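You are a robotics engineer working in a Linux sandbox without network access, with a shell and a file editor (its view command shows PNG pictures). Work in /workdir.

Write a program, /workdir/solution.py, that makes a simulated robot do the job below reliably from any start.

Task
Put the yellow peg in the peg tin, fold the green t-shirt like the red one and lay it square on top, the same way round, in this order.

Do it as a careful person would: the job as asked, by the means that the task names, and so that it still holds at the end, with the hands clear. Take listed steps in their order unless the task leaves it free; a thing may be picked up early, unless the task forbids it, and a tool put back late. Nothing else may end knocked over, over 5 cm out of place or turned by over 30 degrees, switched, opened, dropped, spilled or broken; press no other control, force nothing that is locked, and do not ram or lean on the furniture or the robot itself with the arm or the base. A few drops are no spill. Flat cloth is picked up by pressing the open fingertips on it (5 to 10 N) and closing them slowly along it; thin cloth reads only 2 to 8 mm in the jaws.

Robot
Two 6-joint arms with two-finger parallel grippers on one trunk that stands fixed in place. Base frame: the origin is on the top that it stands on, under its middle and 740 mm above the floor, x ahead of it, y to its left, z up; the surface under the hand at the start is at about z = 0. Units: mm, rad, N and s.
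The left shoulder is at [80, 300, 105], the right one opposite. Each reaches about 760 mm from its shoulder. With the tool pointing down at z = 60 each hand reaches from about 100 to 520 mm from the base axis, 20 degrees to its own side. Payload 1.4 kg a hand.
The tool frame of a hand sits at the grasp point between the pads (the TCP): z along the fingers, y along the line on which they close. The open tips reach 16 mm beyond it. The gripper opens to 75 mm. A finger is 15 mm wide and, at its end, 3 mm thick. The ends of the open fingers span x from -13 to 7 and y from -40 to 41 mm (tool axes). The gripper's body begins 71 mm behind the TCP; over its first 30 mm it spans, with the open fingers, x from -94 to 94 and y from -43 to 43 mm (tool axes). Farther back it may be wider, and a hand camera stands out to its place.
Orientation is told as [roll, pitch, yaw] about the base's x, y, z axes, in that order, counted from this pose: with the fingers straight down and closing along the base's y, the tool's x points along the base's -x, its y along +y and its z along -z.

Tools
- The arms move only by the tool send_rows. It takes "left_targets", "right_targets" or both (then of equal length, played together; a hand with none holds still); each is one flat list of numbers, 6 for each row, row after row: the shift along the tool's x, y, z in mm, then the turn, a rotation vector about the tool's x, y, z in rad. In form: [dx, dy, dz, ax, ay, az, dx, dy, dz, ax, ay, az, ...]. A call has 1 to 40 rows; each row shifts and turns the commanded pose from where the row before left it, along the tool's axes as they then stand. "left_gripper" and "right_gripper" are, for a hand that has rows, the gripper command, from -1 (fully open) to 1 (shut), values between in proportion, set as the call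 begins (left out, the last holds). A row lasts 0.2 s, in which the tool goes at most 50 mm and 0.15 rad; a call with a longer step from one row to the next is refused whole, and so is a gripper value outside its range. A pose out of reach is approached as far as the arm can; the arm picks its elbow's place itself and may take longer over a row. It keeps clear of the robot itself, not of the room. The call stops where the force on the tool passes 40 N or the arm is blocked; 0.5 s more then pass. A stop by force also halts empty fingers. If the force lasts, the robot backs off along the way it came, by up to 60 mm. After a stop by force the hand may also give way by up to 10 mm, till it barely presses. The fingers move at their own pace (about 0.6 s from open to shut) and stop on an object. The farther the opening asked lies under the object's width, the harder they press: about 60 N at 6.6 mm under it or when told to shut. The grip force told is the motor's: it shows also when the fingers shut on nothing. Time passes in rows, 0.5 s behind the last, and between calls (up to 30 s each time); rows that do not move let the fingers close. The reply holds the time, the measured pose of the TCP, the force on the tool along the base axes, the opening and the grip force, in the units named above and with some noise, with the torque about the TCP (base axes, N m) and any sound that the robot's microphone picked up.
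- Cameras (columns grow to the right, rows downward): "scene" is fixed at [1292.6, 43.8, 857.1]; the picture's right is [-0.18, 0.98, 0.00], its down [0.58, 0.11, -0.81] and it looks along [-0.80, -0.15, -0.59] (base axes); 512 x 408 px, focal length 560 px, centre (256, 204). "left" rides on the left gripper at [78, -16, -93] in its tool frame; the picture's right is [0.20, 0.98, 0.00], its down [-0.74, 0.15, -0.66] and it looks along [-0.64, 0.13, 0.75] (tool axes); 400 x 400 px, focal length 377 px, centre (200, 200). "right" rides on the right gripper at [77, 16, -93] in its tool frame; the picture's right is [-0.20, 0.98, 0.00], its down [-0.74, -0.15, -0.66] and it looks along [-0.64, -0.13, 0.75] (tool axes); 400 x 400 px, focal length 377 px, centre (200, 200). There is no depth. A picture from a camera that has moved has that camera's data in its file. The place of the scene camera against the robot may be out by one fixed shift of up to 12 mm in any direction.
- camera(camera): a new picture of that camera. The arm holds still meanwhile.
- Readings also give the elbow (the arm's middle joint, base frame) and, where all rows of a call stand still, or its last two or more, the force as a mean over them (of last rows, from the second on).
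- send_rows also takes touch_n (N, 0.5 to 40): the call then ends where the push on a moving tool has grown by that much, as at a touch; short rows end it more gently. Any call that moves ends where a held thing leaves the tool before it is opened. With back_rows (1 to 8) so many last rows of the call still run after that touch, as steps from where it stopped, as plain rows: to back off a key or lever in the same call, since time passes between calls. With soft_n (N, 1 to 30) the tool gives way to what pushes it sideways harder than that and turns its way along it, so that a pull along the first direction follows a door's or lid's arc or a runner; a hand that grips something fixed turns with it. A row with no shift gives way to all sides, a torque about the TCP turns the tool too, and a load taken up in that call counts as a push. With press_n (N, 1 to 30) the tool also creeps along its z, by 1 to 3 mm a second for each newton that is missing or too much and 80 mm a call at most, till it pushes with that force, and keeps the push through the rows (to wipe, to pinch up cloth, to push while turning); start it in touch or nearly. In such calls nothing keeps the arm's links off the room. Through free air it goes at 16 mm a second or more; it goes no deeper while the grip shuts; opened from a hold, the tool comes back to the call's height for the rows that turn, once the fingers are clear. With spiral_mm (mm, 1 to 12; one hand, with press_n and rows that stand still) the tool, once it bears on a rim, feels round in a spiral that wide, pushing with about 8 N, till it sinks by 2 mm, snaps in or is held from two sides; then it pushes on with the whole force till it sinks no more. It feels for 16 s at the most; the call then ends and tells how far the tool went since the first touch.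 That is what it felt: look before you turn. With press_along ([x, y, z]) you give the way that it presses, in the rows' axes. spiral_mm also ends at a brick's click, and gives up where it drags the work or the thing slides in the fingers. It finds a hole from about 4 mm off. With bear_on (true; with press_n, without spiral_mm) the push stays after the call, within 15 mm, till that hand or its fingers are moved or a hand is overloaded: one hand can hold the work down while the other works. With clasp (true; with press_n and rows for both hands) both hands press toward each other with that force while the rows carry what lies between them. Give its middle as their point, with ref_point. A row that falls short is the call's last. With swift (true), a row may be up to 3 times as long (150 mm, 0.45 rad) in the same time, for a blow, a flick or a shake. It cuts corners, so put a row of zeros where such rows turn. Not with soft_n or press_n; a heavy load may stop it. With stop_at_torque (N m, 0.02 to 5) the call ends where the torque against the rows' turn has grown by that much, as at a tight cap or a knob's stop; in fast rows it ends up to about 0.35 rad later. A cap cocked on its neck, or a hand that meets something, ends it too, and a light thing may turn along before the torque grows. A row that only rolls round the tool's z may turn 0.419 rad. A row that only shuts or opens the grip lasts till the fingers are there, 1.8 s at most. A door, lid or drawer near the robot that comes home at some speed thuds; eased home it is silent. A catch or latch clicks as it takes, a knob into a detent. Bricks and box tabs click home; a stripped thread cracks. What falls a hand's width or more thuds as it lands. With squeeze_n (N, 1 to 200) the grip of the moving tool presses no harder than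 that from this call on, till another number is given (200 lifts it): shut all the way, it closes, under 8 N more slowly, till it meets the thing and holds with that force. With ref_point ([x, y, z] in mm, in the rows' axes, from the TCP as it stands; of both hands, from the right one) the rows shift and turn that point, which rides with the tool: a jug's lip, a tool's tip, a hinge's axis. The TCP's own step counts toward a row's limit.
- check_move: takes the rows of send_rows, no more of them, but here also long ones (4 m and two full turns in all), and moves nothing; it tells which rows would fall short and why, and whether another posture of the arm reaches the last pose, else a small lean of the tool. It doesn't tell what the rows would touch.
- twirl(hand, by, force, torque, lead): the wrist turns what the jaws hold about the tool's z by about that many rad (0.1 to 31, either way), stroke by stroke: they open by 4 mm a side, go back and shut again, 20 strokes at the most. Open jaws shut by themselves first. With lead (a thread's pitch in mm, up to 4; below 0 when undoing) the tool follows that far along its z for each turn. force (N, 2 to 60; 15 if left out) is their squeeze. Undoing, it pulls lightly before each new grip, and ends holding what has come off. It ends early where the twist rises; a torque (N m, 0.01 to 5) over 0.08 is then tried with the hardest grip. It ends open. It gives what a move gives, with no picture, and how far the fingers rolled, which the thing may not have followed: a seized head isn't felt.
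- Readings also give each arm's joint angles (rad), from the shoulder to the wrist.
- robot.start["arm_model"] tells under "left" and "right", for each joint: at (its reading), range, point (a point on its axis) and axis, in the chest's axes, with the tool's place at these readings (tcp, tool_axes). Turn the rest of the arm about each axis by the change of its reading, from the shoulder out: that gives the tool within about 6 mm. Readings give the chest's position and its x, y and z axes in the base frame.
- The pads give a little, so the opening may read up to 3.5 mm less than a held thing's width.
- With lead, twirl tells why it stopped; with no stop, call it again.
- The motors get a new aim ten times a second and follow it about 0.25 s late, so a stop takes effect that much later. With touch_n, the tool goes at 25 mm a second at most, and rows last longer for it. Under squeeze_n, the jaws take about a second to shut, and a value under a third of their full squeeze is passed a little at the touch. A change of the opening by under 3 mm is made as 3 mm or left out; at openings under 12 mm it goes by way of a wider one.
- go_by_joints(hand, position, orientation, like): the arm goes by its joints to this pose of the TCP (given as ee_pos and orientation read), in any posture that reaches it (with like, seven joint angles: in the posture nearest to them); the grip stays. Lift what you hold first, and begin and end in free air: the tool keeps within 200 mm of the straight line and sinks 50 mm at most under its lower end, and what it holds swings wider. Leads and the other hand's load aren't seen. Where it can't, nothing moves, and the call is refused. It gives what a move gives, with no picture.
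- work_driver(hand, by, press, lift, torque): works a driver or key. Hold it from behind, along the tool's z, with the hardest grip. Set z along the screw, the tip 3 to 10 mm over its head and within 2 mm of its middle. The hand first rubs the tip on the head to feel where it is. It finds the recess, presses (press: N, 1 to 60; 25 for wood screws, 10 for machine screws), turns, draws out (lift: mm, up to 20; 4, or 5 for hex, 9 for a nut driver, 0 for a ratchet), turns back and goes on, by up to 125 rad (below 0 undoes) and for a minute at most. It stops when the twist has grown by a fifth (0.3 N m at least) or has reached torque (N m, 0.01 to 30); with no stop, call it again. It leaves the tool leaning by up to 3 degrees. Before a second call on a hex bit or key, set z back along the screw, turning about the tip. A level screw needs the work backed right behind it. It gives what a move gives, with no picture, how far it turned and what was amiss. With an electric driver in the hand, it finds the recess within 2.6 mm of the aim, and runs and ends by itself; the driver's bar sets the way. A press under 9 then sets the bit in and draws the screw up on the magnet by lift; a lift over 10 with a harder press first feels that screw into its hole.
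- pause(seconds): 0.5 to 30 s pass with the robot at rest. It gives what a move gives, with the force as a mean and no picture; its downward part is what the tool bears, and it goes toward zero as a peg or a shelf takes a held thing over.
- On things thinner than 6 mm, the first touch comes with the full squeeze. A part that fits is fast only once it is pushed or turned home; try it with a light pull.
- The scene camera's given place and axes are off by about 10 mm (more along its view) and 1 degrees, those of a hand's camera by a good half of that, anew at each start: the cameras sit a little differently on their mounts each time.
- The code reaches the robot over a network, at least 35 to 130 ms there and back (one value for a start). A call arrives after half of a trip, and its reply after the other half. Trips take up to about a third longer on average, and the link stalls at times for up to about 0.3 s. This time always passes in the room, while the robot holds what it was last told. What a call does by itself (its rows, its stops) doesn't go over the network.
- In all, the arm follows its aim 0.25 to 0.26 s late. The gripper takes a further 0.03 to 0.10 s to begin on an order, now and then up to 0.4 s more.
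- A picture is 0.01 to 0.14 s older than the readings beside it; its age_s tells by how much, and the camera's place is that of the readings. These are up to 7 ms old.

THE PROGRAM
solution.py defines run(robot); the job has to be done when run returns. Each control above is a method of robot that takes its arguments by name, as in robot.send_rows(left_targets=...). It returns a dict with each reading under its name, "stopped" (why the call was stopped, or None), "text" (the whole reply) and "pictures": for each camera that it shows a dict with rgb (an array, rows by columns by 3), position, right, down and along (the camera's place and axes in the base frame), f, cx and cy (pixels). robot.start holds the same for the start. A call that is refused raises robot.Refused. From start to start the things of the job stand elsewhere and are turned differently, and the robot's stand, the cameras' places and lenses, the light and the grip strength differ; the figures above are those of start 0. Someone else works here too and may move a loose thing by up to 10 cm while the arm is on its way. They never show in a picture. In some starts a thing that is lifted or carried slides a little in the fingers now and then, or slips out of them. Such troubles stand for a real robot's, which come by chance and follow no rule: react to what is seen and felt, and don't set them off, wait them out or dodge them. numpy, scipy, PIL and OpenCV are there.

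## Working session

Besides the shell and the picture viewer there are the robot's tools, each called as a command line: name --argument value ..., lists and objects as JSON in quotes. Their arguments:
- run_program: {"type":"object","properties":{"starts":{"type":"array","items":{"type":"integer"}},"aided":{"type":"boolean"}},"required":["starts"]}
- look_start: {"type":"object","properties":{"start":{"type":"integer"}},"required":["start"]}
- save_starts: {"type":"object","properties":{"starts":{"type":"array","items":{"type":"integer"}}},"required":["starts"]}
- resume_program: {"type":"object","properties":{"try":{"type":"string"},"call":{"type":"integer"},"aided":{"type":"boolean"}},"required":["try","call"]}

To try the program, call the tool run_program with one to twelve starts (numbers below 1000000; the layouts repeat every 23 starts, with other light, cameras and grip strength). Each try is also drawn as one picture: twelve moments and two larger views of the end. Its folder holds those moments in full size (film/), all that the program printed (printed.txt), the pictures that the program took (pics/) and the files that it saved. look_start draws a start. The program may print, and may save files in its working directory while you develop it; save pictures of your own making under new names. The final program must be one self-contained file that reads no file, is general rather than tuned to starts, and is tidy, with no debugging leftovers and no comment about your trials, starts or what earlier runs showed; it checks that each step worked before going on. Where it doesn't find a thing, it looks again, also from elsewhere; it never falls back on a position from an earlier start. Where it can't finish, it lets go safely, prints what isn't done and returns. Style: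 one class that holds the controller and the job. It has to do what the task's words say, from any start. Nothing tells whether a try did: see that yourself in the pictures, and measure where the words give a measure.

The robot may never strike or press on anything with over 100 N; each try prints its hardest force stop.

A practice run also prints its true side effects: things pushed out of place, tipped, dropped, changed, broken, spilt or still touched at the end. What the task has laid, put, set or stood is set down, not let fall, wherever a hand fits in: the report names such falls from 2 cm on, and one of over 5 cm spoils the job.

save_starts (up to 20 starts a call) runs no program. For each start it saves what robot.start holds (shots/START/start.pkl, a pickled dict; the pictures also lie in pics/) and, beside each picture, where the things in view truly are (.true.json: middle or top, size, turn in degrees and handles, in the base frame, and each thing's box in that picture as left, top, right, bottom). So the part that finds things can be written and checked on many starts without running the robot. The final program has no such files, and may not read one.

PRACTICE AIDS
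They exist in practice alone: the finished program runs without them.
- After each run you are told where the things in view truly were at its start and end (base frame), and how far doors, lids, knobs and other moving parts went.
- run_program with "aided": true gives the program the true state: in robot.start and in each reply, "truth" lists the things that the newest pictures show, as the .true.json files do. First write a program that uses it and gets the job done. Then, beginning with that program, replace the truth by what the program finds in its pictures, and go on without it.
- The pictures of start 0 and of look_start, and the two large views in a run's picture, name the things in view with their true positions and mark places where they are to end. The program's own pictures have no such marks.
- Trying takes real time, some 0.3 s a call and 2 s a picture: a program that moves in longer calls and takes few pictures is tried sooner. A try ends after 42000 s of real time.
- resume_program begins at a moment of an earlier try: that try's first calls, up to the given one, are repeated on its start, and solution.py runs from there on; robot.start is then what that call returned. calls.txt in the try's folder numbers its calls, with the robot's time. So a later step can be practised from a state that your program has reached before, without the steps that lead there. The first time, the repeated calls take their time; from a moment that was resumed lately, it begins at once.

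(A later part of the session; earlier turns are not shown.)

```bash
cd /workdir; cat dev/cal7.py; cat dev/cal5.py; cat dev/cal2.py; cat dev/cal.py; cat dev/prep.py
```

```text
from cal5 import *
sig=np.r_[np.radians([.5,.5,.6,2.3,1.3,1.5]+[.4]*3),[3.5]*3,[3.]*3]; sl={'left':slice(3,18),'right':slice(18,33)}
QR={h:K[h].solve(np.array([400,300*g,100.]),R0)[0] for h,g in(('left',1),('right',-1))}
def true(h,q,y):
    p,R=K[h].fk(q+y[:6]); return p-K[h].fk(QR[h]+y[:6])[0]+K[h].fk(QR[h])[0]+y[12:],R
def cam(c,y):
    p,R=true(c['h'],c['q'],y); return {**c,'p':p+R@(c['lp']+y[9:12]),'R':R@Rot.from_rotvec(y[6:9]).as_matrix()@c['lR']}
def res(c,y,s):
    P=back(cam(c,y),c['px'])[:,:2]-s[:2]; return dist(P@np.array([[np.cos(s[2]),-np.sin(s[2])],[np.sin(s[2]),np.cos(s[2])]]))
def calib(G,s0,fix=False,w=.25):
    S=np.r_[np.array([50,50,.2])*(.01 if fix else 1),sig,sig]; x=np.zeros(33)
    def f(x,fs):
        y=x*S; r=np.concatenate([res(c,y[sl[c['h']]],s0+y[:3]) for c in G])
        return np.r_[np.sign(r)*np.sqrt(np.log1p((r/fs)**2))*w*(2 if fs>5 else 1),x]
    for fs in(20,6,2): x=least_squares(f,x,args=(fs,),max_nfev=12).x
    y=x*S; y[:3]+=s0; return y
if __name__=='__main__':
  DD={}
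  for d in sorted(glob.glob('/workdir/runs/022_*')):
    n=int(d.split('start')[1]); A=[c for c in data(n) if len(c['px'])>20]; o,F=frame(LAY[n%23]['green t-shirt']); s=np.r_[o,np.arctan2(F[0,1],F[0,0])]
    DD[n]=A,s,calib([c for c in A if c['tag'][:3] in 'top,nea,sle,mid,acr,hem,bot'],s,True,.5)
  print('shift sd',np.std([[v[2][15:18],v[2][30:]] for v in DD.values()],(0,1)).round(1),np.mean([[v[2][15:18],v[2][30:]] for v in DD.values()],0).round(1))
  W=[('left',[280,330,3],0),('left',[260,100,3],0),('right',[280,-130,3],0),('right',[260,100,3],0),('left',[520,120,3],-90),('right',[520,0,3],90),('left',[440,560,50],0),('right',[500,-250,8],0)]
  WQ=[(h,K[h].solve(np.array(p,float),Rot.from_euler('zy',[a,-15],degrees=True).as_matrix()@R0)[0]) for h,p,a in W]
  loc=lambda p,s:np.r_[Rot.from_rotvec([0,0,-s[2]]).apply(p-[s[0],s[1],0])]
  print('raw tip error',np.round([np.sqrt(np.mean([(true(h,q,v[2][sl[h]])[0]-K[h].fk(q)[0])**2 for v in DD.values()],0)) for h,q in WQ],1).tolist())
  for use in sys.argv[1:]:
    E=[];T=[];V=[]
    for n,(A,s,y0) in DD.items():
        G=[c for c in A if c['h'][0]+c['tag'] in use.split(',') or c['tag'] in use.split(',')]; y=calib(G,s+[15,-15,.03]); E.append(np.r_[y[:2]-s[:2],np.degrees(y[2]-s[2])])
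        T.append([loc(true(h,q,y[sl[h]])[0],y)-loc(true(h,q,y0[sl[h]])[0],y0) for h,q in WQ]); V.append([np.percentile(abs(res(c,y[sl[c['h']]],y[:3])),60) for c in A if c['tag'] in('sleeve2','both','near1')])
    print(use,'pose rms',np.sqrt(np.mean(np.square(E),0)).round(1),'tip rms',np.sqrt(np.mean(np.square(T),(0,1))).round(1),'max',np.abs(T).max((0,1)).round(1),'val',np.median(np.concatenate(V)).round(1))
from cal2 import *
import time
_,H=pickle.load(open('cal3.pkl','rb')); PO=np.vstack([H,(H*[1,-1])[:0:-1]])
st=pickle.load(open('/workdir/shots/3/start.pkl','rb')); K={h:Kin(st,h) for h in('left','right')}
m=np.zeros((1400,1400),'u1'); cv2.fillPoly(m,[np.round((PO[:,::-1]+[350,130])*2*16).astype('i4')],1,shift=4)
U,V=np.meshgrid(np.arange(-130,570,2.),np.arange(-350,350,2.),indexing='ij'); SD=sd(np.c_[U.ravel(),V.ravel()],PO).reshape(U.shape)
ins=np.array([cv2.pointPolygonTest(PO.astype('f4'),(float(a),float(b)),False) for a,b in zip(U.ravel(),V.ravel())]).reshape(U.shape); SD=-abs(SD)*np.where(ins>=0,1,-1)
dist=lambda Q:map_coordinates(SD,((Q+[130,350])/2).T,order=1,mode='nearest')
FM=np.zeros((400,400),'u1'); cv2.fillPoly(FM,[np.array([(0,232),(55,170),(60,155),(112,152),(124,190),(134,280),(130,352),(215,360),(228,400),(0,400)]),np.array([(278,118),(338,114),(400,168),(400,400),(345,400),(343,325),(312,315),(298,220),(278,155)])],1)
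FM={'right':FM,'left':FM[:,::-1]}
def tips(bgr):
    b=cv2.GaussianBlur(bgr.astype('f4'),(0,0),1); n=(b[...,1]-b[...,2])/(b[...,1]+b[...,2]+10); g=np.median(n[90:200,130:270]); out=[]
    for a,e in((45,130),(270,355)):
        m=cv2.morphologyEx((n[105:230,a:e]<g*.5).astype('u1'),cv2.MORPH_OPEN,np.ones((3,3))); ys,xs=np.nonzero(m); y=ys.min(); out.append((xs[ys<=y+2].mean()+a+.5,y+105.))
    return np.array(out)
def data(n):
    out=[];prev={}
    for s in shots(f'/workdir/runs/022_start{n}'):
        h=s['h']
        if h=='scene': continue
        c=load(s['f']); q=np.array(s['r'][h+'_joint angles'])[[0,1,3,4,5,6]]; p,R=K[h].fk(q)
        c.update(h=h,q=q,tag=s['tag'],lp=R.T@(c['p']-p),lR=R.T@c['R'],dq=np.sign(q-prev.get(h,q))); prev[h]=q
        c['tips']=tips(c['bgr']) if s['tag']=='across' else None; px=subedge(c.pop('bgr')); px=px[FM[h][px[:,1].astype(int),px[:,0].astype(int)]==0]; d=np.c_[(px+.5-200)/c['f'],np.ones(len(px))]@c['R'].T; px=px[d[:,2]<-.35]; P=back(c,px); px=px[(P[:,0]<720)]
        c['px']=px[::max(1,len(px)//150)]; out.append(c)
    return out
def cam(c,y):
    p,R=K[c['h']].fk(c['q']+y[:6])
    if 'base' in c: e=c['base']; r=Rot.from_rotvec([e[3],e[4],0]).as_matrix(); o=K[c['h']].pt[0]; p=o+r@(p-o)+e[:3]; R=r@R
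    return {**c,'p':p+R@(c['lp']+y[9:12]),'R':R@Rot.from_rotvec(y[6:9]).as_matrix()@c['lR']}
def res(c,y,s):
    P=back(cam(c,y),c['px'])[:,:2]-s[:2]; return dist(P@np.array([[np.cos(s[2]),-np.sin(s[2])],[np.sin(s[2]),np.cos(s[2])]]))
sig=np.r_[np.radians([1.5]*6+[.4]*3),[3.5]*3]; sl={'left':slice(3,15),'right':slice(15,27)}
def calib(G,s0,play):
    n=len(G); S=np.r_[50,50,.2,sig,sig]; x=np.zeros(27+6*n)
    def f(x,fs):
        y=x[:27]*S; r=np.concatenate([res(c,y[sl[c['h']]]+np.r_[x[27+6*i:33+6*i]*play,np.zeros(6)],s0+y[:3]) for i,c in enumerate(G)])
        return np.r_[np.sign(r)*np.sqrt(np.log1p((r/fs)**2))*.7,x]
    for fs in(15,4): x[:27]=least_squares(lambda z:f(np.r_[z,x[27:]],fs),x[:27],max_nfev=15).x
    x=least_squares(f,x,args=(1,),max_nfev=15).x
    y=x[:27]*S; y[:3]+=s0; return y,x[27:].reshape(-1,6)*play
def tipres(c,y,T):
    R=Rot.from_rotvec(y[6:9]).as_matrix()@c['lR']; Q=(T-c['lp']-y[9:12])@R; return Q[:,:2]/Q[:,2:]*c['f']+200-c['tips']
if __name__=='__main__':
  E=[];PL=[];TR=[]; T=np.array([[2,-39,16.],[2,39,16]])
  for d in sorted(glob.glob('/workdir/runs/022_*')):
    n=int(d.split('start')[1]); A=data(n); o,F=frame(LAY[n%23]['green t-shirt']); s=np.r_[o,np.arctan2(F[0,1],F[0,0])]; t=time.time()
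    G=[c for c in A if c['tag'] in sys.argv[1].split(',') and len(c['px'])>20]
    y,pl=calib(G,s+[15,-15,.03],np.radians([.2]*6)); PL+=[np.r_[p,c['dq']] for p,c in zip(pl,G)]
    tr=np.concatenate([tipres(c,y[sl[c['h']]],T).ravel() for c in A if c['tag']=='across']); TR.append(tr)
    print(n,(y[:2]-o).round(1),np.degrees(y[2]-s[2]).round(1),[float(np.percentile(abs(res(c,y[sl[c['h']]],y[:3])),60).round(1)) for c in A if c['tag'][:3] in('sle','hem','mid','top') and len(c['px'])>20],tr.round(),round(time.time()-t,1)); E.append(y)
  print(np.median(TR,0).round(1),np.std(TR,0).round(1))
  PL=np.array(PL); print('play',np.degrees(PL[:,:6]).std(0).round(2),np.degrees((PL[:,:6]*PL[:,6:]).mean(0)).round(2))
from cal import *
from scipy.ndimage import map_coordinates
def subedge(bgr):
    b=cv2.GaussianBlur(bgr.astype('f4'),(0,0),0.7); d=b[...,1]-b[...,2]; n=d/(b[...,1]+b[...,2]+10); P=[]
    for ax in(0,1):
        a,c=(d[:-1],d[1:]) if ax==0 else (d[:,:-1],d[:,1:]); i=np.argwhere((a>0)!=(c>0)); t=a[tuple(i.T)]/(a-c)[tuple(i.T)]; i=i.astype(float); i[:,ax]+=t; P.append(i)
    P=np.vstack(P); g=np.stack([map_coordinates(k,P.T,order=1) for k in np.gradient(cv2.GaussianBlur(d,(0,0),1.2))],1); g/=np.linalg.norm(g,axis=1)[:,None]+1e-9
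    ok=(map_coordinates(n,(P+3*g).T,order=1)>.06)&(map_coordinates(n,(P-3*g).T,order=1)<-.05)&(map_coordinates(n,(P-5*g).T,order=1)<-.05)
    return P[ok][:,::-1]
def sd(Q,poly):
    a=poly; e=np.roll(poly,-1,0)-a; l=np.linalg.norm(e,axis=1); e=e/l[:,None]
    r=Q[:,None]-a; t=np.clip((r*e).sum(-1),0,l); v=r-t[...,None]*e; d=np.linalg.norm(v,axis=-1); i=d.argmin(1); k=np.arange(len(Q))
    return d[k,i]*np.sign(e[i,0]*v[k,i,1]-e[i,1]*v[k,i,0])
if __name__=='__main__':
    D=pickle.load(open('cal.pkl','rb')); allq=[]
    S={n:shots(f'/workdir/runs/022_start{n}') for n in {d['n'] for d in D}}
    for d in D:
        s=[s for s in S[d['n']] if s['tag']==d['tag'] and s['h']==d['h']][0]; c=load(s['f']); px=subedge(c['bgr']); o,A=frame(LAY[d['n']%23]['green t-shirt']); tcp=d['tcp']
        def cam(x): r=Rot.from_rotvec(x[:3]).as_matrix(); return {**c,'R':r@c['R'],'p':tcp+r@(c['p']-tcp)+x[3:]}
        uv=lambda x:(back(cam(x),px)[:,:2]-o)@A.T
        px=px[np.abs(sd(uv(d['x']),POLY))<6][::2]
        r=least_squares(lambda x:np.r_[sd(uv(x),POLY),x[3:]/20],d['x'],loss='cauchy',f_scale=1,x_scale=[.01]*3+[5]*3); d['x']=x=r.x; d['px']=px; allq.append(uv(x))
        if d['n'] in(299,303): print(d['n'],d['h'],d['tag'].ljust(6),np.degrees(x[:3]).round(1),x[3:].round(),len(px),np.median(abs(r.fun[:-3])).round(2))
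    pickle.dump(D,open('cal2.pkl','wb')); X=np.array([d['x'] for d in D]); X[:,:3]=np.degrees(X[:,:3]); print(X.mean(0).round(1),X.std(0).round(1))
    Q=np.vstack(allq); im=np.zeros((1000,640*2),'f4'); np.add.at(im,(((Q[:,0]+30)*2).astype(int).clip(0,999),((Q[:,1]+320)*2).astype(int).clip(0,1279)),1)
    im=cv2.cvtColor(np.clip(im*25,0,255).astype('u1'),cv2.COLOR_GRAY2BGR)
    for u,v in POLY: cv2.circle(im,(int((v+320)*2),int((u+30)*2)),2,(0,0,255),-1)
    cv2.imwrite('/workdir/view/t.png',im[:,600:1200])
import sys; sys.path.insert(0,'/workdir/dev')
from rect import *
from kin import *
LAY=pickle.load(open('/workdir/dev/layouts.pkl','rb'))
def shots(d):
    """pictures of a run with the tag of the move before and the readings"""
    F=sorted(glob.glob(d+'/pics/*.png')); F=[f for f in F if not os.path.basename(f).startswith('000')]; out=[]; tag=''
    for e in pickle.load(open(d+'/log.pkl','rb')):
        if e['tag'].startswith('shot'): out.append(dict(f=F[len(out)],tag=tag,h=e['tag'][5:],r=e['r']))
        else: tag=e['tag']
    return out
if __name__=='__main__':
    D=[]
    for d in sorted(glob.glob('/workdir/runs/022_*')):
        n=int(d.split('start')[1]); g=LAY[n%23]['green t-shirt']; o,A=frame(g); P=o+dense(POLY,.5)@A; tr=cKDTree(P)
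        for s in shots(d):
            if s['tag'][:3] not in('top','nea','bot') or s['h']=='scene': continue
            c=load(s['f']); px=edge(c); tcp=np.array(s['r'][s['h']+'_ee_pos'])
            def cam(x): r=Rot.from_rotvec(x[:3]).as_matrix(); return {**c,'R':r@c['R'],'p':tcp+r@(c['p']-tcp)+x[3:]}
            x=np.zeros(6)
            for fs in (20,5,1.5): r=least_squares(lambda x:np.r_[tr.query(back(cam(x),px)[:,:2])[0],x[3:]/5],x,loss='cauchy',f_scale=fs,x_scale=[.01]*3+[5]*3); x=r.x
            res=np.median(r.fun[:-3]); cen=back(c,np.array([[200.,150]]))-back(cam(x),np.array([[200.,150]]))
            D.append(dict(n=n,h=s['h'],tag=s['tag'],x=x,q=np.array(s['r'][s['h']+'_joint angles'])[[0,1,3,4,5,6]],px=px,c={k:v for k,v in c.items() if k!='bgr'},tcp=tcp))
            if n in(299,303,309): print(n,s['h'],s['tag'].ljust(6),np.degrees(x[:3]).round(1),x[3:].round(),len(px),round(res,2),cen[0,:2].round())
    pickle.dump(D,open('cal.pkl','wb')); X=np.array([d['x'] for d in D]); X[:,:3]=np.degrees(X[:,:3]); print(X.mean(0).round(1),X.std(0).round(1))
from cal7 import *
OUT={}
for d in sorted(glob.glob('/workdir/runs/022_*')):
    n=int(d.split('start')[1]); A=data(n); o,F=frame(LAY[n%23]['green t-shirt']); s=np.r_[o,np.arctan2(F[0,1],F[0,0])]
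    y=calib([c for c in A if c['tag'] in('top1','top-1','sleeve','across') and len(c['px'])>20],s); S=[x for x in shots(d) if x['h']!='scene']
    OUT[n]={c['h'][0]+c['tag']:{**cam(c,y[sl[c['h']]]),'file':x['f']} for c,x in zip(A,S)}; OUT[n]['y']=y
pickle.dump(OUT,open('prep.pkl','wb'))
```

```bash
cd /workdir; cat dev/exp_fold.py; echo -----; cat runs/020_start187/solution.py; echo ----; cat dev/fake.py dev/fk.sh dev/coll.py; echo ---; cat dev/rect.py dev/tile.py; echo ---; cat solution.py; ls runs | tr '\n' ' '; nproc; free -g
```

```text
import sys; sys.path.insert(0,'/workdir/dev')
from base import *
def arc(a,b,peak,n=12,z0=14,z1=16):
    a,b=np.array(a,float),np.array(b,float); out=[]
    for t in np.linspace(0,np.pi,n+1)[1:]:
        w=(1-np.cos(t))/2; p=a+(b-a)*w; z=z0+(z1-z0)*w
        out.append((p[0],p[1],z+(peak-z)*np.sin(t),w))
    return out
class J(Base):
    def reframe(s):
        g=s.thing('green t-shirt'); s.o=np.array(g['neck'][:2]); c=np.array(g['own_corners'])[:2,:2].mean(0)-s.o; a=np.arctan2(c[1],c[0])
        s.e=np.array([np.cos(a),np.sin(a)]); s.nv=np.array([-s.e[1],s.e[0]]); s.yaw=np.degrees(a); print('frame',s.o,round(s.yaw,1))
    def top(s,at,gap=0):
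        s.play({'left':s.jpath('left',s.ik('left',pose([300,330,130],0,-15)))},tag='away')
        s.play({'right':s.jpath('right',s.view_q('right',at,48,-1))},{'right':75},tag='view'); s.shot('right','scene'); s.gshow()
    def slide(s,d):
        h='left'; P=lambda w,z:s.aim(h,s.W(340,0,z)+np.r_[d,0]*w,0,0)
        s.goto(h,P(0,70),75); s.sync(h)
        s.play({h:s.dense(h,[P(0,20),P(0,-8)],15)},tag='press')
        s.play({h:s.dense(h,[P(1,-8)],20)+[P(1,-8)]*2+s.line(P(1,-8),P(1,80),30)},tag='slide'); s.shot('scene'); s.gshow()
    def cross(s,peak,n,v=68,a=12,b=410,op=46):
        P=lambda h,t:s.aim(h,s.W(t[0],SG[h]*t[1],t[2]),s.yaw-(90+10*(1-min(1,t[0]/200)))*SG[h],-28)
        for h in SIDES: s.goto(h,P(h,(a+70,v+30,70)),op)
        s.sync(*SIDES)
        s.play(s.both(P,[(a,v,50),(a,v,14),(a,v,-8)],20),tag='press'); s.shot('left','right')
        s.play(s.both(P,[(a,v,-8.2-.2*i) for i in range(4)]),{h:0 for h in SIDES},'close')
        if min(s.r[h+'_finger_gap'] for h in SIDES)<1: raise SystemExit
        W=[(a,v,16)]+[w[:3] for w in arc((a,v),(b,v),peak,n=n,z1=22)]
        if n<9: s.play(s.both(P,W,145,.44),tag='arc',swift=True)
        else:
            s.play(s.both(P,W[:n*2//3+1]),tag='arc'); s.shot('scene')
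            s.play(s.both(P,W[n*2//3+1:]),tag='arc')
        s.shot('scene','left')
        s.play(s.both(P,[(b+3,v,22),(b+9,v,22),(b+25,v,23),(b+40,v,33),(b+45,v,70),(b,v+90,90)]),{h:20 for h in SIDES},'release')
    def turn(s,c,c1,y0,y1,z=0):
        h='left'; P=lambda w,z:s.aim(h,np.r_[c+(c1-c)*w,z],y0+(y1-y0)*w,0)
        s.goto(h,P(0,70),75); s.sync(h)
        s.play({h:s.dense(h,[P(0,30),P(0,z)],15)},tag='press')
        for ws in np.linspace(0,1,25)[1:].reshape(2,-1):
            s.play({h:s.dense(h,[P(w,z) for w in ws])},tag='turn'); s.shot('right'); s.gshow()
        s.play({h:s.dense(h,[P(1,30),P(1,90)],30)},tag='up')
    def go(s):
        s.shot('scene'); s.reframe(); k=s.variant
        s.slide(np.array([85.,-10])); s.reframe()
        s.cross(*[(90,15),(150,15),(110,6)][k])
        s.top(s.W(320,0,0))
        c=np.array(s.thing('green t-shirt')['centre'][:2]); print(s.thing('green t-shirt'))
        s.turn(c,np.array([350.,170]),-125,55,z=[0,-6,4][k]); s.top(np.array([350.,170,0]))
def run(robot):
    try: J(robot,('010_start187',22)).go()
    except SystemExit: print('abort')
-----
import sys; sys.path.insert(0,'/workdir/dev')
from base import *
def rot(a): a=np.radians(a); return np.array([[np.cos(a),-np.sin(a)],[np.sin(a),np.cos(a)]])
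class J(Base):
    def packet(s):
        g=s.thing('green t-shirt'); C=np.array(g['corners'])[:,:2]; c=C.mean(0); n=c-g['neck'][:2]
        E=[(C[i]+C[(i+1)%4]-C[(i+2)%4]-C[(i+3)%4])/2 for i in range(4)]; i=np.argmax([e@n/np.linalg.norm(e) for e in E])
        s.c=c; s.a=np.degrees(np.arctan2(E[i][1],E[i][0])); s.L,s.B=np.linalg.norm(E[i]),np.linalg.norm(E[(i+1)%4])
        print('packet',c.round(),round(s.a,1),round(s.L),round(s.B),'top',g['top_z'],'| to pile',(rot(-s.pa)@(c-s.pc)).round(),round(s.a-s.pa,1))
    def place(s,c1,a1,z=-2,top=0,n=2):
        h='left'; s.packet(); p=s.c; y=-(a1-s.a)/2+np.degrees(np.arctan2(p[1]-300,p[0]-60))*0.5
        P=lambda p,y,z:s.aim(h,np.r_[p,z+top],y,0)
        s.goto(h,P(p,y,70),75); s.sync(h)
        s.play({h:s.dense(h,[P(p,y,30),P(p,y,z)],15)},tag='press')
        for i in range(n):
            p=p+c1-s.c; y=y+a1-s.a
            s.play({h:s.dense(h,[P(p,y,z)],25,.1)+[P(p,y,z)]},tag='slide'); s.shot('right'); s.packet()
            if np.linalg.norm(c1-s.c)<8 and abs(a1-s.a)<4: break
        s.play({h:s.dense(h,[P(p,y,30),P(p,y,80)],30)},tag='up')
    def edge(s,tip,a,phi,tilt,h='left'):
        for t in range(int(tilt),-40,-1):
            R=Rot.from_euler('ZXY',[a,-t,-phi],degrees=True).as_matrix()@R0; P=(np.array(tip)-R@TIP,R)
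            if s.kin[h].solve(*P)[1]>0.06: return P
        print('no reach',tip); return P
    def drag(s,path,phi,op=56,tilt=15,inset=12):
        h='left'; s.packet(); A=rot(s.pa)
        a=s.c+rot(s.a)@[0,s.B/2-inset]; a0=A.T@(a-s.pc); up=op/2*np.sin(np.radians(tilt))
        P=lambda z:s.edge(np.r_[a,z+up],s.a,phi,tilt)
        s.goto(h,P(75),op); s.sync(h)
        s.play({h:s.dense(h,[P(30),P(-10)],15)},tag='press')
        s.play({h:[P(-10-.2*i) for i in range(1,5)]},{h:0},'close'); s.shot('left')
        if s.r['left_finger_gap']<1: raise SystemExit
        Q=lambda y,z,t=15:s.edge(np.r_[s.pc+A@[np.interp(y,[a0[1],-60],[a0[0],0]),y],z],s.pa,phi,t)
        s.play({h:s.dense(h,[Q(a0[1]+10,35)]+[Q(*w) for w in path[:3]],40)},tag='drag'); s.shot('right','scene'); print(s.thing('folded red t-shirt')['centre'])
        s.play({h:s.dense(h,[Q(*w) for w in path[3:]],30)},tag='drag'); s.shot('right','scene'); print(s.thing('folded red t-shirt')['centre'])
        y,z,t=path[-1]
        s.play({h:s.dense(h,[Q(y+d,z+e,t) for d,e in((3,0),(10,0),(25,2),(35,14),(35,54))])},{h:30},'release')
    def go(s):
        r=pickle.load(open('/workdir/dev/layouts.pkl','rb'))[3]['folded red t-shirt']; s.pc=np.array(r['centre'][:2]); s.pa=r['yaw']-90
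        s.play({'right':s.jpath('right',s.view_q('right',[380,330,0],60,-1))},tag='view'); s.shot('right'); k=s.variant
        s.place(s.pc+rot(s.pa)@[8,-225],s.pa+2,n=1)
        if k==0: s.drag([(-115,135,15),(-60,155,10),(-10,185,10),(25,175,10),(55,145,10),(80,100,10),(90,58,10)],22)
        if k==1: s.drag([(-125,135,15),(-125,200,0),(-85,232,0),(-70,215,0),(-20,180,5),(30,140,10),(70,95,10),(90,58,10)],30)
        s.look()
    def look(s):
        s.play({'left':s.jpath('left',s.view_q('left',np.r_[s.pc,50],30,-1))},{'left':75},tag='view'); s.shot('left','scene'); s.packet(); s.gshow()
        print([(s.thing(n)['centre'],s.thing(n)['yaw']) for n in('folded red t-shirt','folded blue t-shirt')])
def run(robot):
    try: J(robot,('015_start187',52)).go()
    except SystemExit: print('abort')
----
"""kinematic stand-in, only to catch programming errors before a real try"""
import sys,os,pickle,json,numpy as np,importlib.util
sys.path.insert(0,'/workdir/dev')
from kin import *
import coll
class Fake:
    class Refused(Exception): pass
    def __init__(s,i):
        s.start=pickle.load(open(f'/workdir/shots/{i}/start.pkl','rb'))
        T={}
        for c in ('scene','left','right'):
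            for t in json.load(open(f'/workdir/shots/{i}/pics/000_{c}.true.json'))['things']: T[t['name']]=t
        T={**pickle.load(open('/workdir/dev/layouts.pkl','rb'))[i%23],**T}; s.start['truth']=list(T.values()); s.r=dict(s.start)
        s.k={h:Kin(s.start,h) for h in('left','right')}; s.q={h:s.k[h].at.copy() for h in s.k}
        s.c={h:(np.array(s.r[h+'_ee_pos']),rpy(s.r[h+'_orientation'])) for h in s.k}; s.trace=[]
    def send_rows(s,**kw):
        s.r=dict(s.r); m=3 if kw.get('swift') else 1
        rows={h:np.array(kw[h+'_targets']).reshape(-1,6) for h in s.k if h+'_targets' in kw}
        n=len(next(iter(rows.values()))); assert 1<=n<=40
        for i in range(n):
            for h,rr in rows.items():
                r=rr[i]; assert np.linalg.norm(r[:3])<=50*m and np.linalg.norm(r[3:])<=.15*m,r
                p,R=s.c[h]; s.c[h]=(p+R@r[:3],R@Rot.from_rotvec(r[3:]).as_matrix())
                s.q[h],e=s.k[h].ik(*s.c[h],s.q[h],margin=0)
                if e>2: print('   !! short',h,i,round(e),s.c[h][0].round(),s.q[h].round(2))
            c=coll.clearance(s.q['left'],s.q['right'])
            if min(c)<10: print('   !! near',i,np.round(c))
            s.trace.append({h:s.q[h].copy() for h in s.q})
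        for h in rows:
            p,R=s.k[h].fk(s.q[h]); s.r[h+'_ee_pos']=list(p); s.r[h+'_orientation']=list(Rot.from_matrix(R@R0).as_euler('xyz'))
            s.r[h+'_joint angles']=list(np.insert(s.q[h],2,0))
            if h+'_gripper' in kw: s.r[h+'_finger_gap']=max(4,37.5*(1-kw[h+'_gripper']))
        s.r['time']=round(s.r['time']+.2*n+.6,1); return s.r
    def camera(s,camera): return {k:s.r[k] for k in ('pictures','truth','text','stopped')}
    def pause(s,seconds): return s.r
if __name__=='__main__':
    sp=importlib.util.spec_from_file_location('sol','/workdir/solution.py'); m=importlib.util.module_from_spec(sp); sp.loader.exec_module(m)
    for a in sys.argv[1:]:
        i=int(a); d=f'/tmp/fake/0_start{i}'; os.makedirs(d,exist_ok=True); os.chdir(d); print('=====',i)
        m.run(Fake(i if os.path.exists(f'/workdir/shots/{i}') else i%23))
#!/bin/bash
# dry run of variants 0..N-1
rm -rf /tmp/variant; mkdir /tmp/variant; for i in $(seq $1); do python3 /workdir/dev/fake.py ${2:-3} 2>&1 | grep -v 'shirt' | cut -c1-90; done; rm -rf /tmp/variant; mkdir /tmp/variant
"""sphere model of the arms, fitted to check_move answers"""
import sys; sys.path.insert(0,'/workdir/dev')
from kin import *
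import glob,re,os
st=pickle.load(open('/workdir/shots/3/start.pkl','rb')); K={h:Kin(st,h) for h in('left','right')}
def frames(h,q):
    k=K[h]; R=np.eye(3);t=np.zeros(3);out=[]
    for i in range(6):
        r=rotm(k.ax[i],q[i]-k.at[i]); t=t+R@(k.pt[i]-r@k.pt[i]); R=R@r
        out.append((R@k.pt[i]+t,R))
    out.append((R@k.tcp+t,R@k.R)); return out
kl=K['left']; P=kl.pt
S=[(0,[10,0,-20+50],45),(0,[15,0,50],40)]+[(1,(P[2]-P[1])*w,33) for w in(.2,.4,.6,.8,1)]+[(2,(P[3]-P[2])*w+[0,0,25],33) for w in(.25,.5,.75)]+[(3,[0,0,0],38),(3,[45,0,-60],35),(3,[60,0,-75],30),(5,[0,0,30],33),(5,[0,0,-10],35)]+[(6,p,r) for p,r in(([-70,0,-90],28),([-35,0,-88],35),([0,20,-85],25),([0,-20,-85],25),([40,0,-90],22),([80,0,-95],22),([0,0,-45],28),([0,0,-5],20))]
link=np.array([s[0] for s in S]); X0=np.array([list(s[1])+[s[2]] for s in S],float)
def world(F,X,h):
    c=X[:,:3]*([1,1,1] if h=='left' else [1,-1,1])
    return F[0][:,link]+np.einsum('nsij,sj->nsi',F[1][:,link],c)
def pack(h,Q):
    F=[frames(h,q) for q in Q]; return np.array([[f[0] for f in a] for a in F]),np.array([[f[1] for f in a] for a in F])
A,B=np.where(link>=3)[0],np.where(link<=1)[0]
def clear(FL,FR,X,pole):
    W=[world(FL,X,'left'),world(FR,X,'right')]; r=X[:,3]; M=np.where(link>=2)[0]
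    o=(np.linalg.norm(W[0][:,M,None]-W[1][:,None,M],axis=-1)-r[M,None]-r[M]).reshape(len(W[0]),-1).min(1)
    b=[np.minimum((np.linalg.norm(w[:,A,None]-w[:,None,B],axis=-1)-r[A,None]-r[B]).reshape(len(w),-1).min(1),(np.linalg.norm(w[:,A,:2],axis=-1)-r[A]-pole).min(1)) for w in W]
    return o,b[0],b[1]
def clearance(ql,qr):
    X,pole=MODEL; return [float(v[0]) for v in clear(pack('left',[ql]),pack('right',[qr]),X,pole)]
if __name__=='__main__':
    from scipy.optimize import least_squares
    D=sum((pickle.load(open(f,'rb')) for f in glob.glob('/workdir/runs/*/coll.pkl')),[])
    FL,FR=(pack(h,[d[0][h] for d in D]) for h in K)
    T=[dict((a,c) for a,c in re.findall(r'(left|right) hand would fall short: row [\d, ]+ \(row \d+: ([^;)]*)',d[1])) for d in D]
    yo=np.array([-1 if any('other' in v for v in t.values()) and not any('body' in v for v in t.values()) else 0 if t else 1 for t in T])
    yb=[np.array([1 if h not in t else -1 if 'body' in t[h] else 0 for t in T]) for h in K]
    def res(x):
        o,l,r=clear(FL,FR,x[:-1].reshape(-1,4),x[-1]); y=np.r_[yo,yb[0],yb[1]]; m=np.r_[o,l,r]*y
        return np.r_[np.sqrt(np.logaddexp(0,-m/3))*(y!=0),(x-x0)/40]
    x0=np.r_[X0.ravel(),45]; x=least_squares(res,x0,max_nfev=25,diff_step=None,x_scale=10).x
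    o,l,r=clear(FL,FR,x[:-1].reshape(-1,4),x[-1])
    for n,v,y in(('other',o,yo),('left',l,yb[0]),('right',r,yb[1])): print(n,(y<0).sum(),'wrong',(v*y<0).sum(),np.sort(v[v*y<0]).round())
    print(np.c_[link,x[:-1].reshape(-1,4)].round(),x[-1]); pickle.dump((x[:-1].reshape(-1,4),x[-1]),open('/workdir/dev/coll.pkl','wb'))
else: MODEL=pickle.load(open('/workdir/dev/coll.pkl','rb'))
---
"""rectify observer pictures with a camera fitted to the flat shirt of the first picture"""
import sys,glob,json,pickle,cv2,numpy as np,os
from scipy.optimize import least_squares
from scipy.spatial.transform import Rotation as Rot
from scipy.spatial import cKDTree
H=[(0,0),(-3,27),(-15,52),(2,80),(27,137),(88,252),(96,255),(183,203),(172,166),(434.5,166.5)]
POLY=np.array(H+[(u,-v) for u,v in H[:0:-1]],float)
def dense(P,step=1):
    return np.vstack([a+(b-a)*np.linspace(0,1,int(np.linalg.norm(b-a)/step)+1,endpoint=False)[:,None] for a,b in zip(P,np.roll(P,-1,0))])
def load(f):
    j=json.load(open(f[:-4]+'.json')); j['bgr']=cv2.imread(f); j['R']=np.array([j['right'],j['down'],j['along']]).T; j['p']=np.array(j['position']); return j
def green(b):
    b=cv2.GaussianBlur(b.astype('f4'),(0,0),0.8); return (b[...,1]>1.08*b[...,2]+2)&(b[...,1]>b[...,0])
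def edge(c):
    b=cv2.GaussianBlur(c['bgr'].astype('f4'),(0,0),0.8); g=green(c['bgr']); wood=(b[...,2]>1.25*b[...,0]+15)&(b[...,2]>b[...,1]+8)
    e=g&cv2.dilate((~g).astype('u1'),np.ones((3,3)))&cv2.dilate(wood.astype('u1'),np.ones((5,5)))
    return np.argwhere(e)[:,::-1].astype(float)
def back(c,px,z=3):
    d=np.c_[(px[:,0]+.5-c['cx'])/c['f'],(px[:,1]+.5-c['cy'])/c['f'],np.ones(len(px))]@c['R'].T
    return c['p']+d*((z-c['p'][2])/d[:,2])[:,None]
def frame(g):
    c=np.array(g['own_corners'])[:,:2]; o=np.array(g['neck'][:2]); e=(c[0]+c[1])/2-o; e/=np.linalg.norm(e); return o,np.array([e,[-e[1],e[0]]])
def fit(c,g):
    o,A=frame(g); tr=cKDTree(o+dense(POLY)@A); px=edge(c)
    def cam(x): return {**c,'R':Rot.from_rotvec(x[:3]).as_matrix()@c['R'],'p':c['p']+x[3:]}
    x=np.zeros(6)
    for fs in (20,5,2): x=least_squares(lambda x:np.r_[tr.query(back(cam(x),px)[:,:2])[0],x[3:]/2],x,loss='soft_l1',f_scale=fs,x_scale=[.01]*3+[5]*3).x
    return x
def rect(c,x,org,A,u=(-60,480),v=(-280,280),s=1,z=6):
    R=Rot.from_rotvec(x[:3]).as_matrix()@c['R']; p=c['p']+x[3:]
    U,V=np.meshgrid(np.arange(u[1],u[0],-1/s),np.arange(v[1],v[0],-1/s),indexing='ij')
    P=(np.dstack([org[0]+U*A[0,0]+V*A[1,0],org[1]+U*A[0,1]+V*A[1,1],U*0+z])-p)@R
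    return cv2.remap(c['bgr'],(P[...,0]/P[...,2]*c['f']+c['cx']-.5).astype('f4'),(P[...,1]/P[...,2]*c['f']+c['cy']-.5).astype('f4'),cv2.INTER_CUBIC)
def truths(d): 
    out=[]
    for e in pickle.load(open(d+'/log.pkl','rb')):
        if e['tag'].startswith('shot'): out+=[t for t in e['r'].get('truth',[]) if t['name']=='green t-shirt']
    return out
if __name__=='__main__':
    cols=int(sys.argv[1]); which=[int(a) for a in sys.argv[2].split(',')]; ims=[]
    for d in sys.argv[3:]:
        F=sorted(glob.glob(d+'/pics/*right.png'))[1:]; T=truths(d); x=fit(load(F[0]),T[0]); print(d,np.degrees(x[:3]).round(1),x[3:].round())
        o,A=frame(T[0]); c=np.array(T[-1]['own_corners'])[1,:2]-T[-1]['neck'][:2]
        a=np.arctan2(c[1],c[0])+np.arctan2(166.5,434.5); A=np.array([[np.cos(a),np.sin(a)],[-np.sin(a),np.cos(a)]]); o=np.array(T[-1]['neck'][:2])
        for w in which:
            im=rect(load(F[w]),x,o,A,u=(-30,460),v=(-110,210))
            for v in (94,):cv2.line(im,(210-v,0),(210-v,500),(0,255,255),1)
            cv2.putText(im,d.split('start')[1]+'/'+str((int(d.split('start')[1])-3)//23),(200,20),0,.6,(0,255,255),2); ims.append(im)
    while len(ims)%cols: ims.append(ims[0]*0)
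    cv2.imwrite('/workdir/view/t.png',np.vstack([np.hstack(ims[i:i+cols]) for i in range(0,len(ims),cols)]))
import sys,cv2,numpy as np,os
out,cols,h=sys.argv[1],int(sys.argv[2]),int(sys.argv[3])
ims=[]
for f in sys.argv[4:]:
    im=cv2.imread(f); s=h/im.shape[0]; im=cv2.resize(im,None,fx=s,fy=s,interpolation=cv2.INTER_AREA if s<1 else cv2.INTER_CUBIC)
    cv2.putText(im,os.path.basename(f)[:-4],(3,14),0,0.5,(0,255,255),1); ims.append(im)
rows=[np.hstack(ims[i:i+cols]) for i in range(0,len(ims),cols)]
W=max(r.shape[1] for r in rows)
cv2.imwrite(out,np.vstack([np.pad(r,((0,0),(0,W-r.shape[1]),(0,0))) for r in rows]))
---
import sys; sys.path.insert(0,'/workdir/dev')
from base import *
import coll
class J(Base):
    strict=False
    def to(s,h,q,tag,*cams):
        o='left' if h=='right' else 'right'; P=s.jpath(h,q); k=s.kin[h]
        Q=[k.solve(*p)[0] for p in P]
        c=min(min(coll.clearance(*((a,s.q(o)) if h=='left' else (s.q(o),a)))) for a in Q)
        z=min((p+R@TIP)[2] for p,R in P)
        if c<12 or z<45 or k.solve(*P[-1])[1]<0.02: print('skip',tag,c,z); return
        s.play({h:P},{h:75},tag); s.shot(h,*cams)
    def hover(s,h,tip,yaw,tag,pitch=0): s.to(h,s.kin[h].solve(*s.aim(h,tip,yaw,pitch))[0],tag)
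    def go(s):
        L=pickle.load(open('/workdir/dev/layouts.pkl','rb'))[s.start%23]
        park={'left':s.view_q('left',[400,480,0],25,-1),'right':s.view_q('right',[420,-240,0],25,-1)}
        s.to('left',park['left'],'pile'); s.to('right',park['right'],'peg','scene')
        s.truth=s.truth+list(L.values()); g=L['green t-shirt']; s.truth=[g]; s.frame()
        s.to('right',s.view_q('right',[420,-240,0],25,1),'peg+')
        p,t=L['yellow peg'],L['peg tin']; y=(p['yaw']+90)%180-90
        s.hover('right',np.r_[p['centre'][:2],120],y,'peghover'); s.hover('right',np.r_[p['centre'][:2],60],y,'peghover2')
        s.hover('right',np.r_[p['centre'][:2],125],0,'up');s.hover('right',np.r_[t['centre'][:2],125],t['yaw']-90,'tinhover')
        for h in('right','left'):
            sg=SG[h]
            s.hover(h,s.W(137,222*sg,120),s.yaw,'sleeve'); s.hover(h,s.W(137,222*sg,60),s.yaw,'sleeve2')
            s.hover(h,s.W(130,60*sg,125),s.yaw,'mid'); s.hover(h,s.W(200,130*sg,125),s.yaw-90*sg,'across')
            s.hover(h,s.W(330,100*sg,125),s.yaw-50*sg,'hem');s.hover(h,s.W(250,100*sg,260),s.yaw-50*sg,'up')
            for rs in(sg,-sg):
                s.to(h,s.view_q(h,s.W(260,0,0),48,rs),'top%d'%rs); s.to(h,s.view_q(h,s.W(200,100*sg,0),25,rs),'near%d'%rs)
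            if h=='right': s.to(h,s.view_q(h,[380,330,0],60,-1),'both')
            s.to(h,park[h],'park')
        r=L.get('folded red t-shirt'); c=r['centre'][:2] if r else [400,540]
        for rs in(-1,1): s.to('left',s.view_q('left',np.r_[c,40],25,rs),'pile%d'%rs)
        s.hover('left',np.r_[c,130]+[0,-60,0],45,'pilehover')
def run(robot): J(robot).go()
003_start3 004_start26 004_start3 004_start49 004_start72 005_start26 005_start3 005_start49 005_start72 006_start118 006_start141 006_start164 006_start187 006_start210 006_start233 006_start256 006_start26 006_start3 006_start49 006_start72 006_start95 007_start118 007_start141 007_start164 007_start187 007_start210 007_start26 007_start3 007_start49 007_start72 007_start95 008_start3 009_start3 010_start118 010_start141 010_start164 010_start187 010_start210 010_start233 010_start256 010_start26 010_start3 010_start49 010_start72 010_start95 011_start187 012_start187 013_start187 014_start26 014_start3 015_start187 016_start187 017_start187 018_start187 019_start187 020_start187 021_start187 022_start299 022_start300 022_start301 022_start303 022_start304 022_start305 022_start308 022_start309 022_start312 022_start316 022_start319 022_start321 2
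               total        used        free      shared  buff/cache   available
Mem:               3           0           3           0           0           3
Swap:              0           0           0
```

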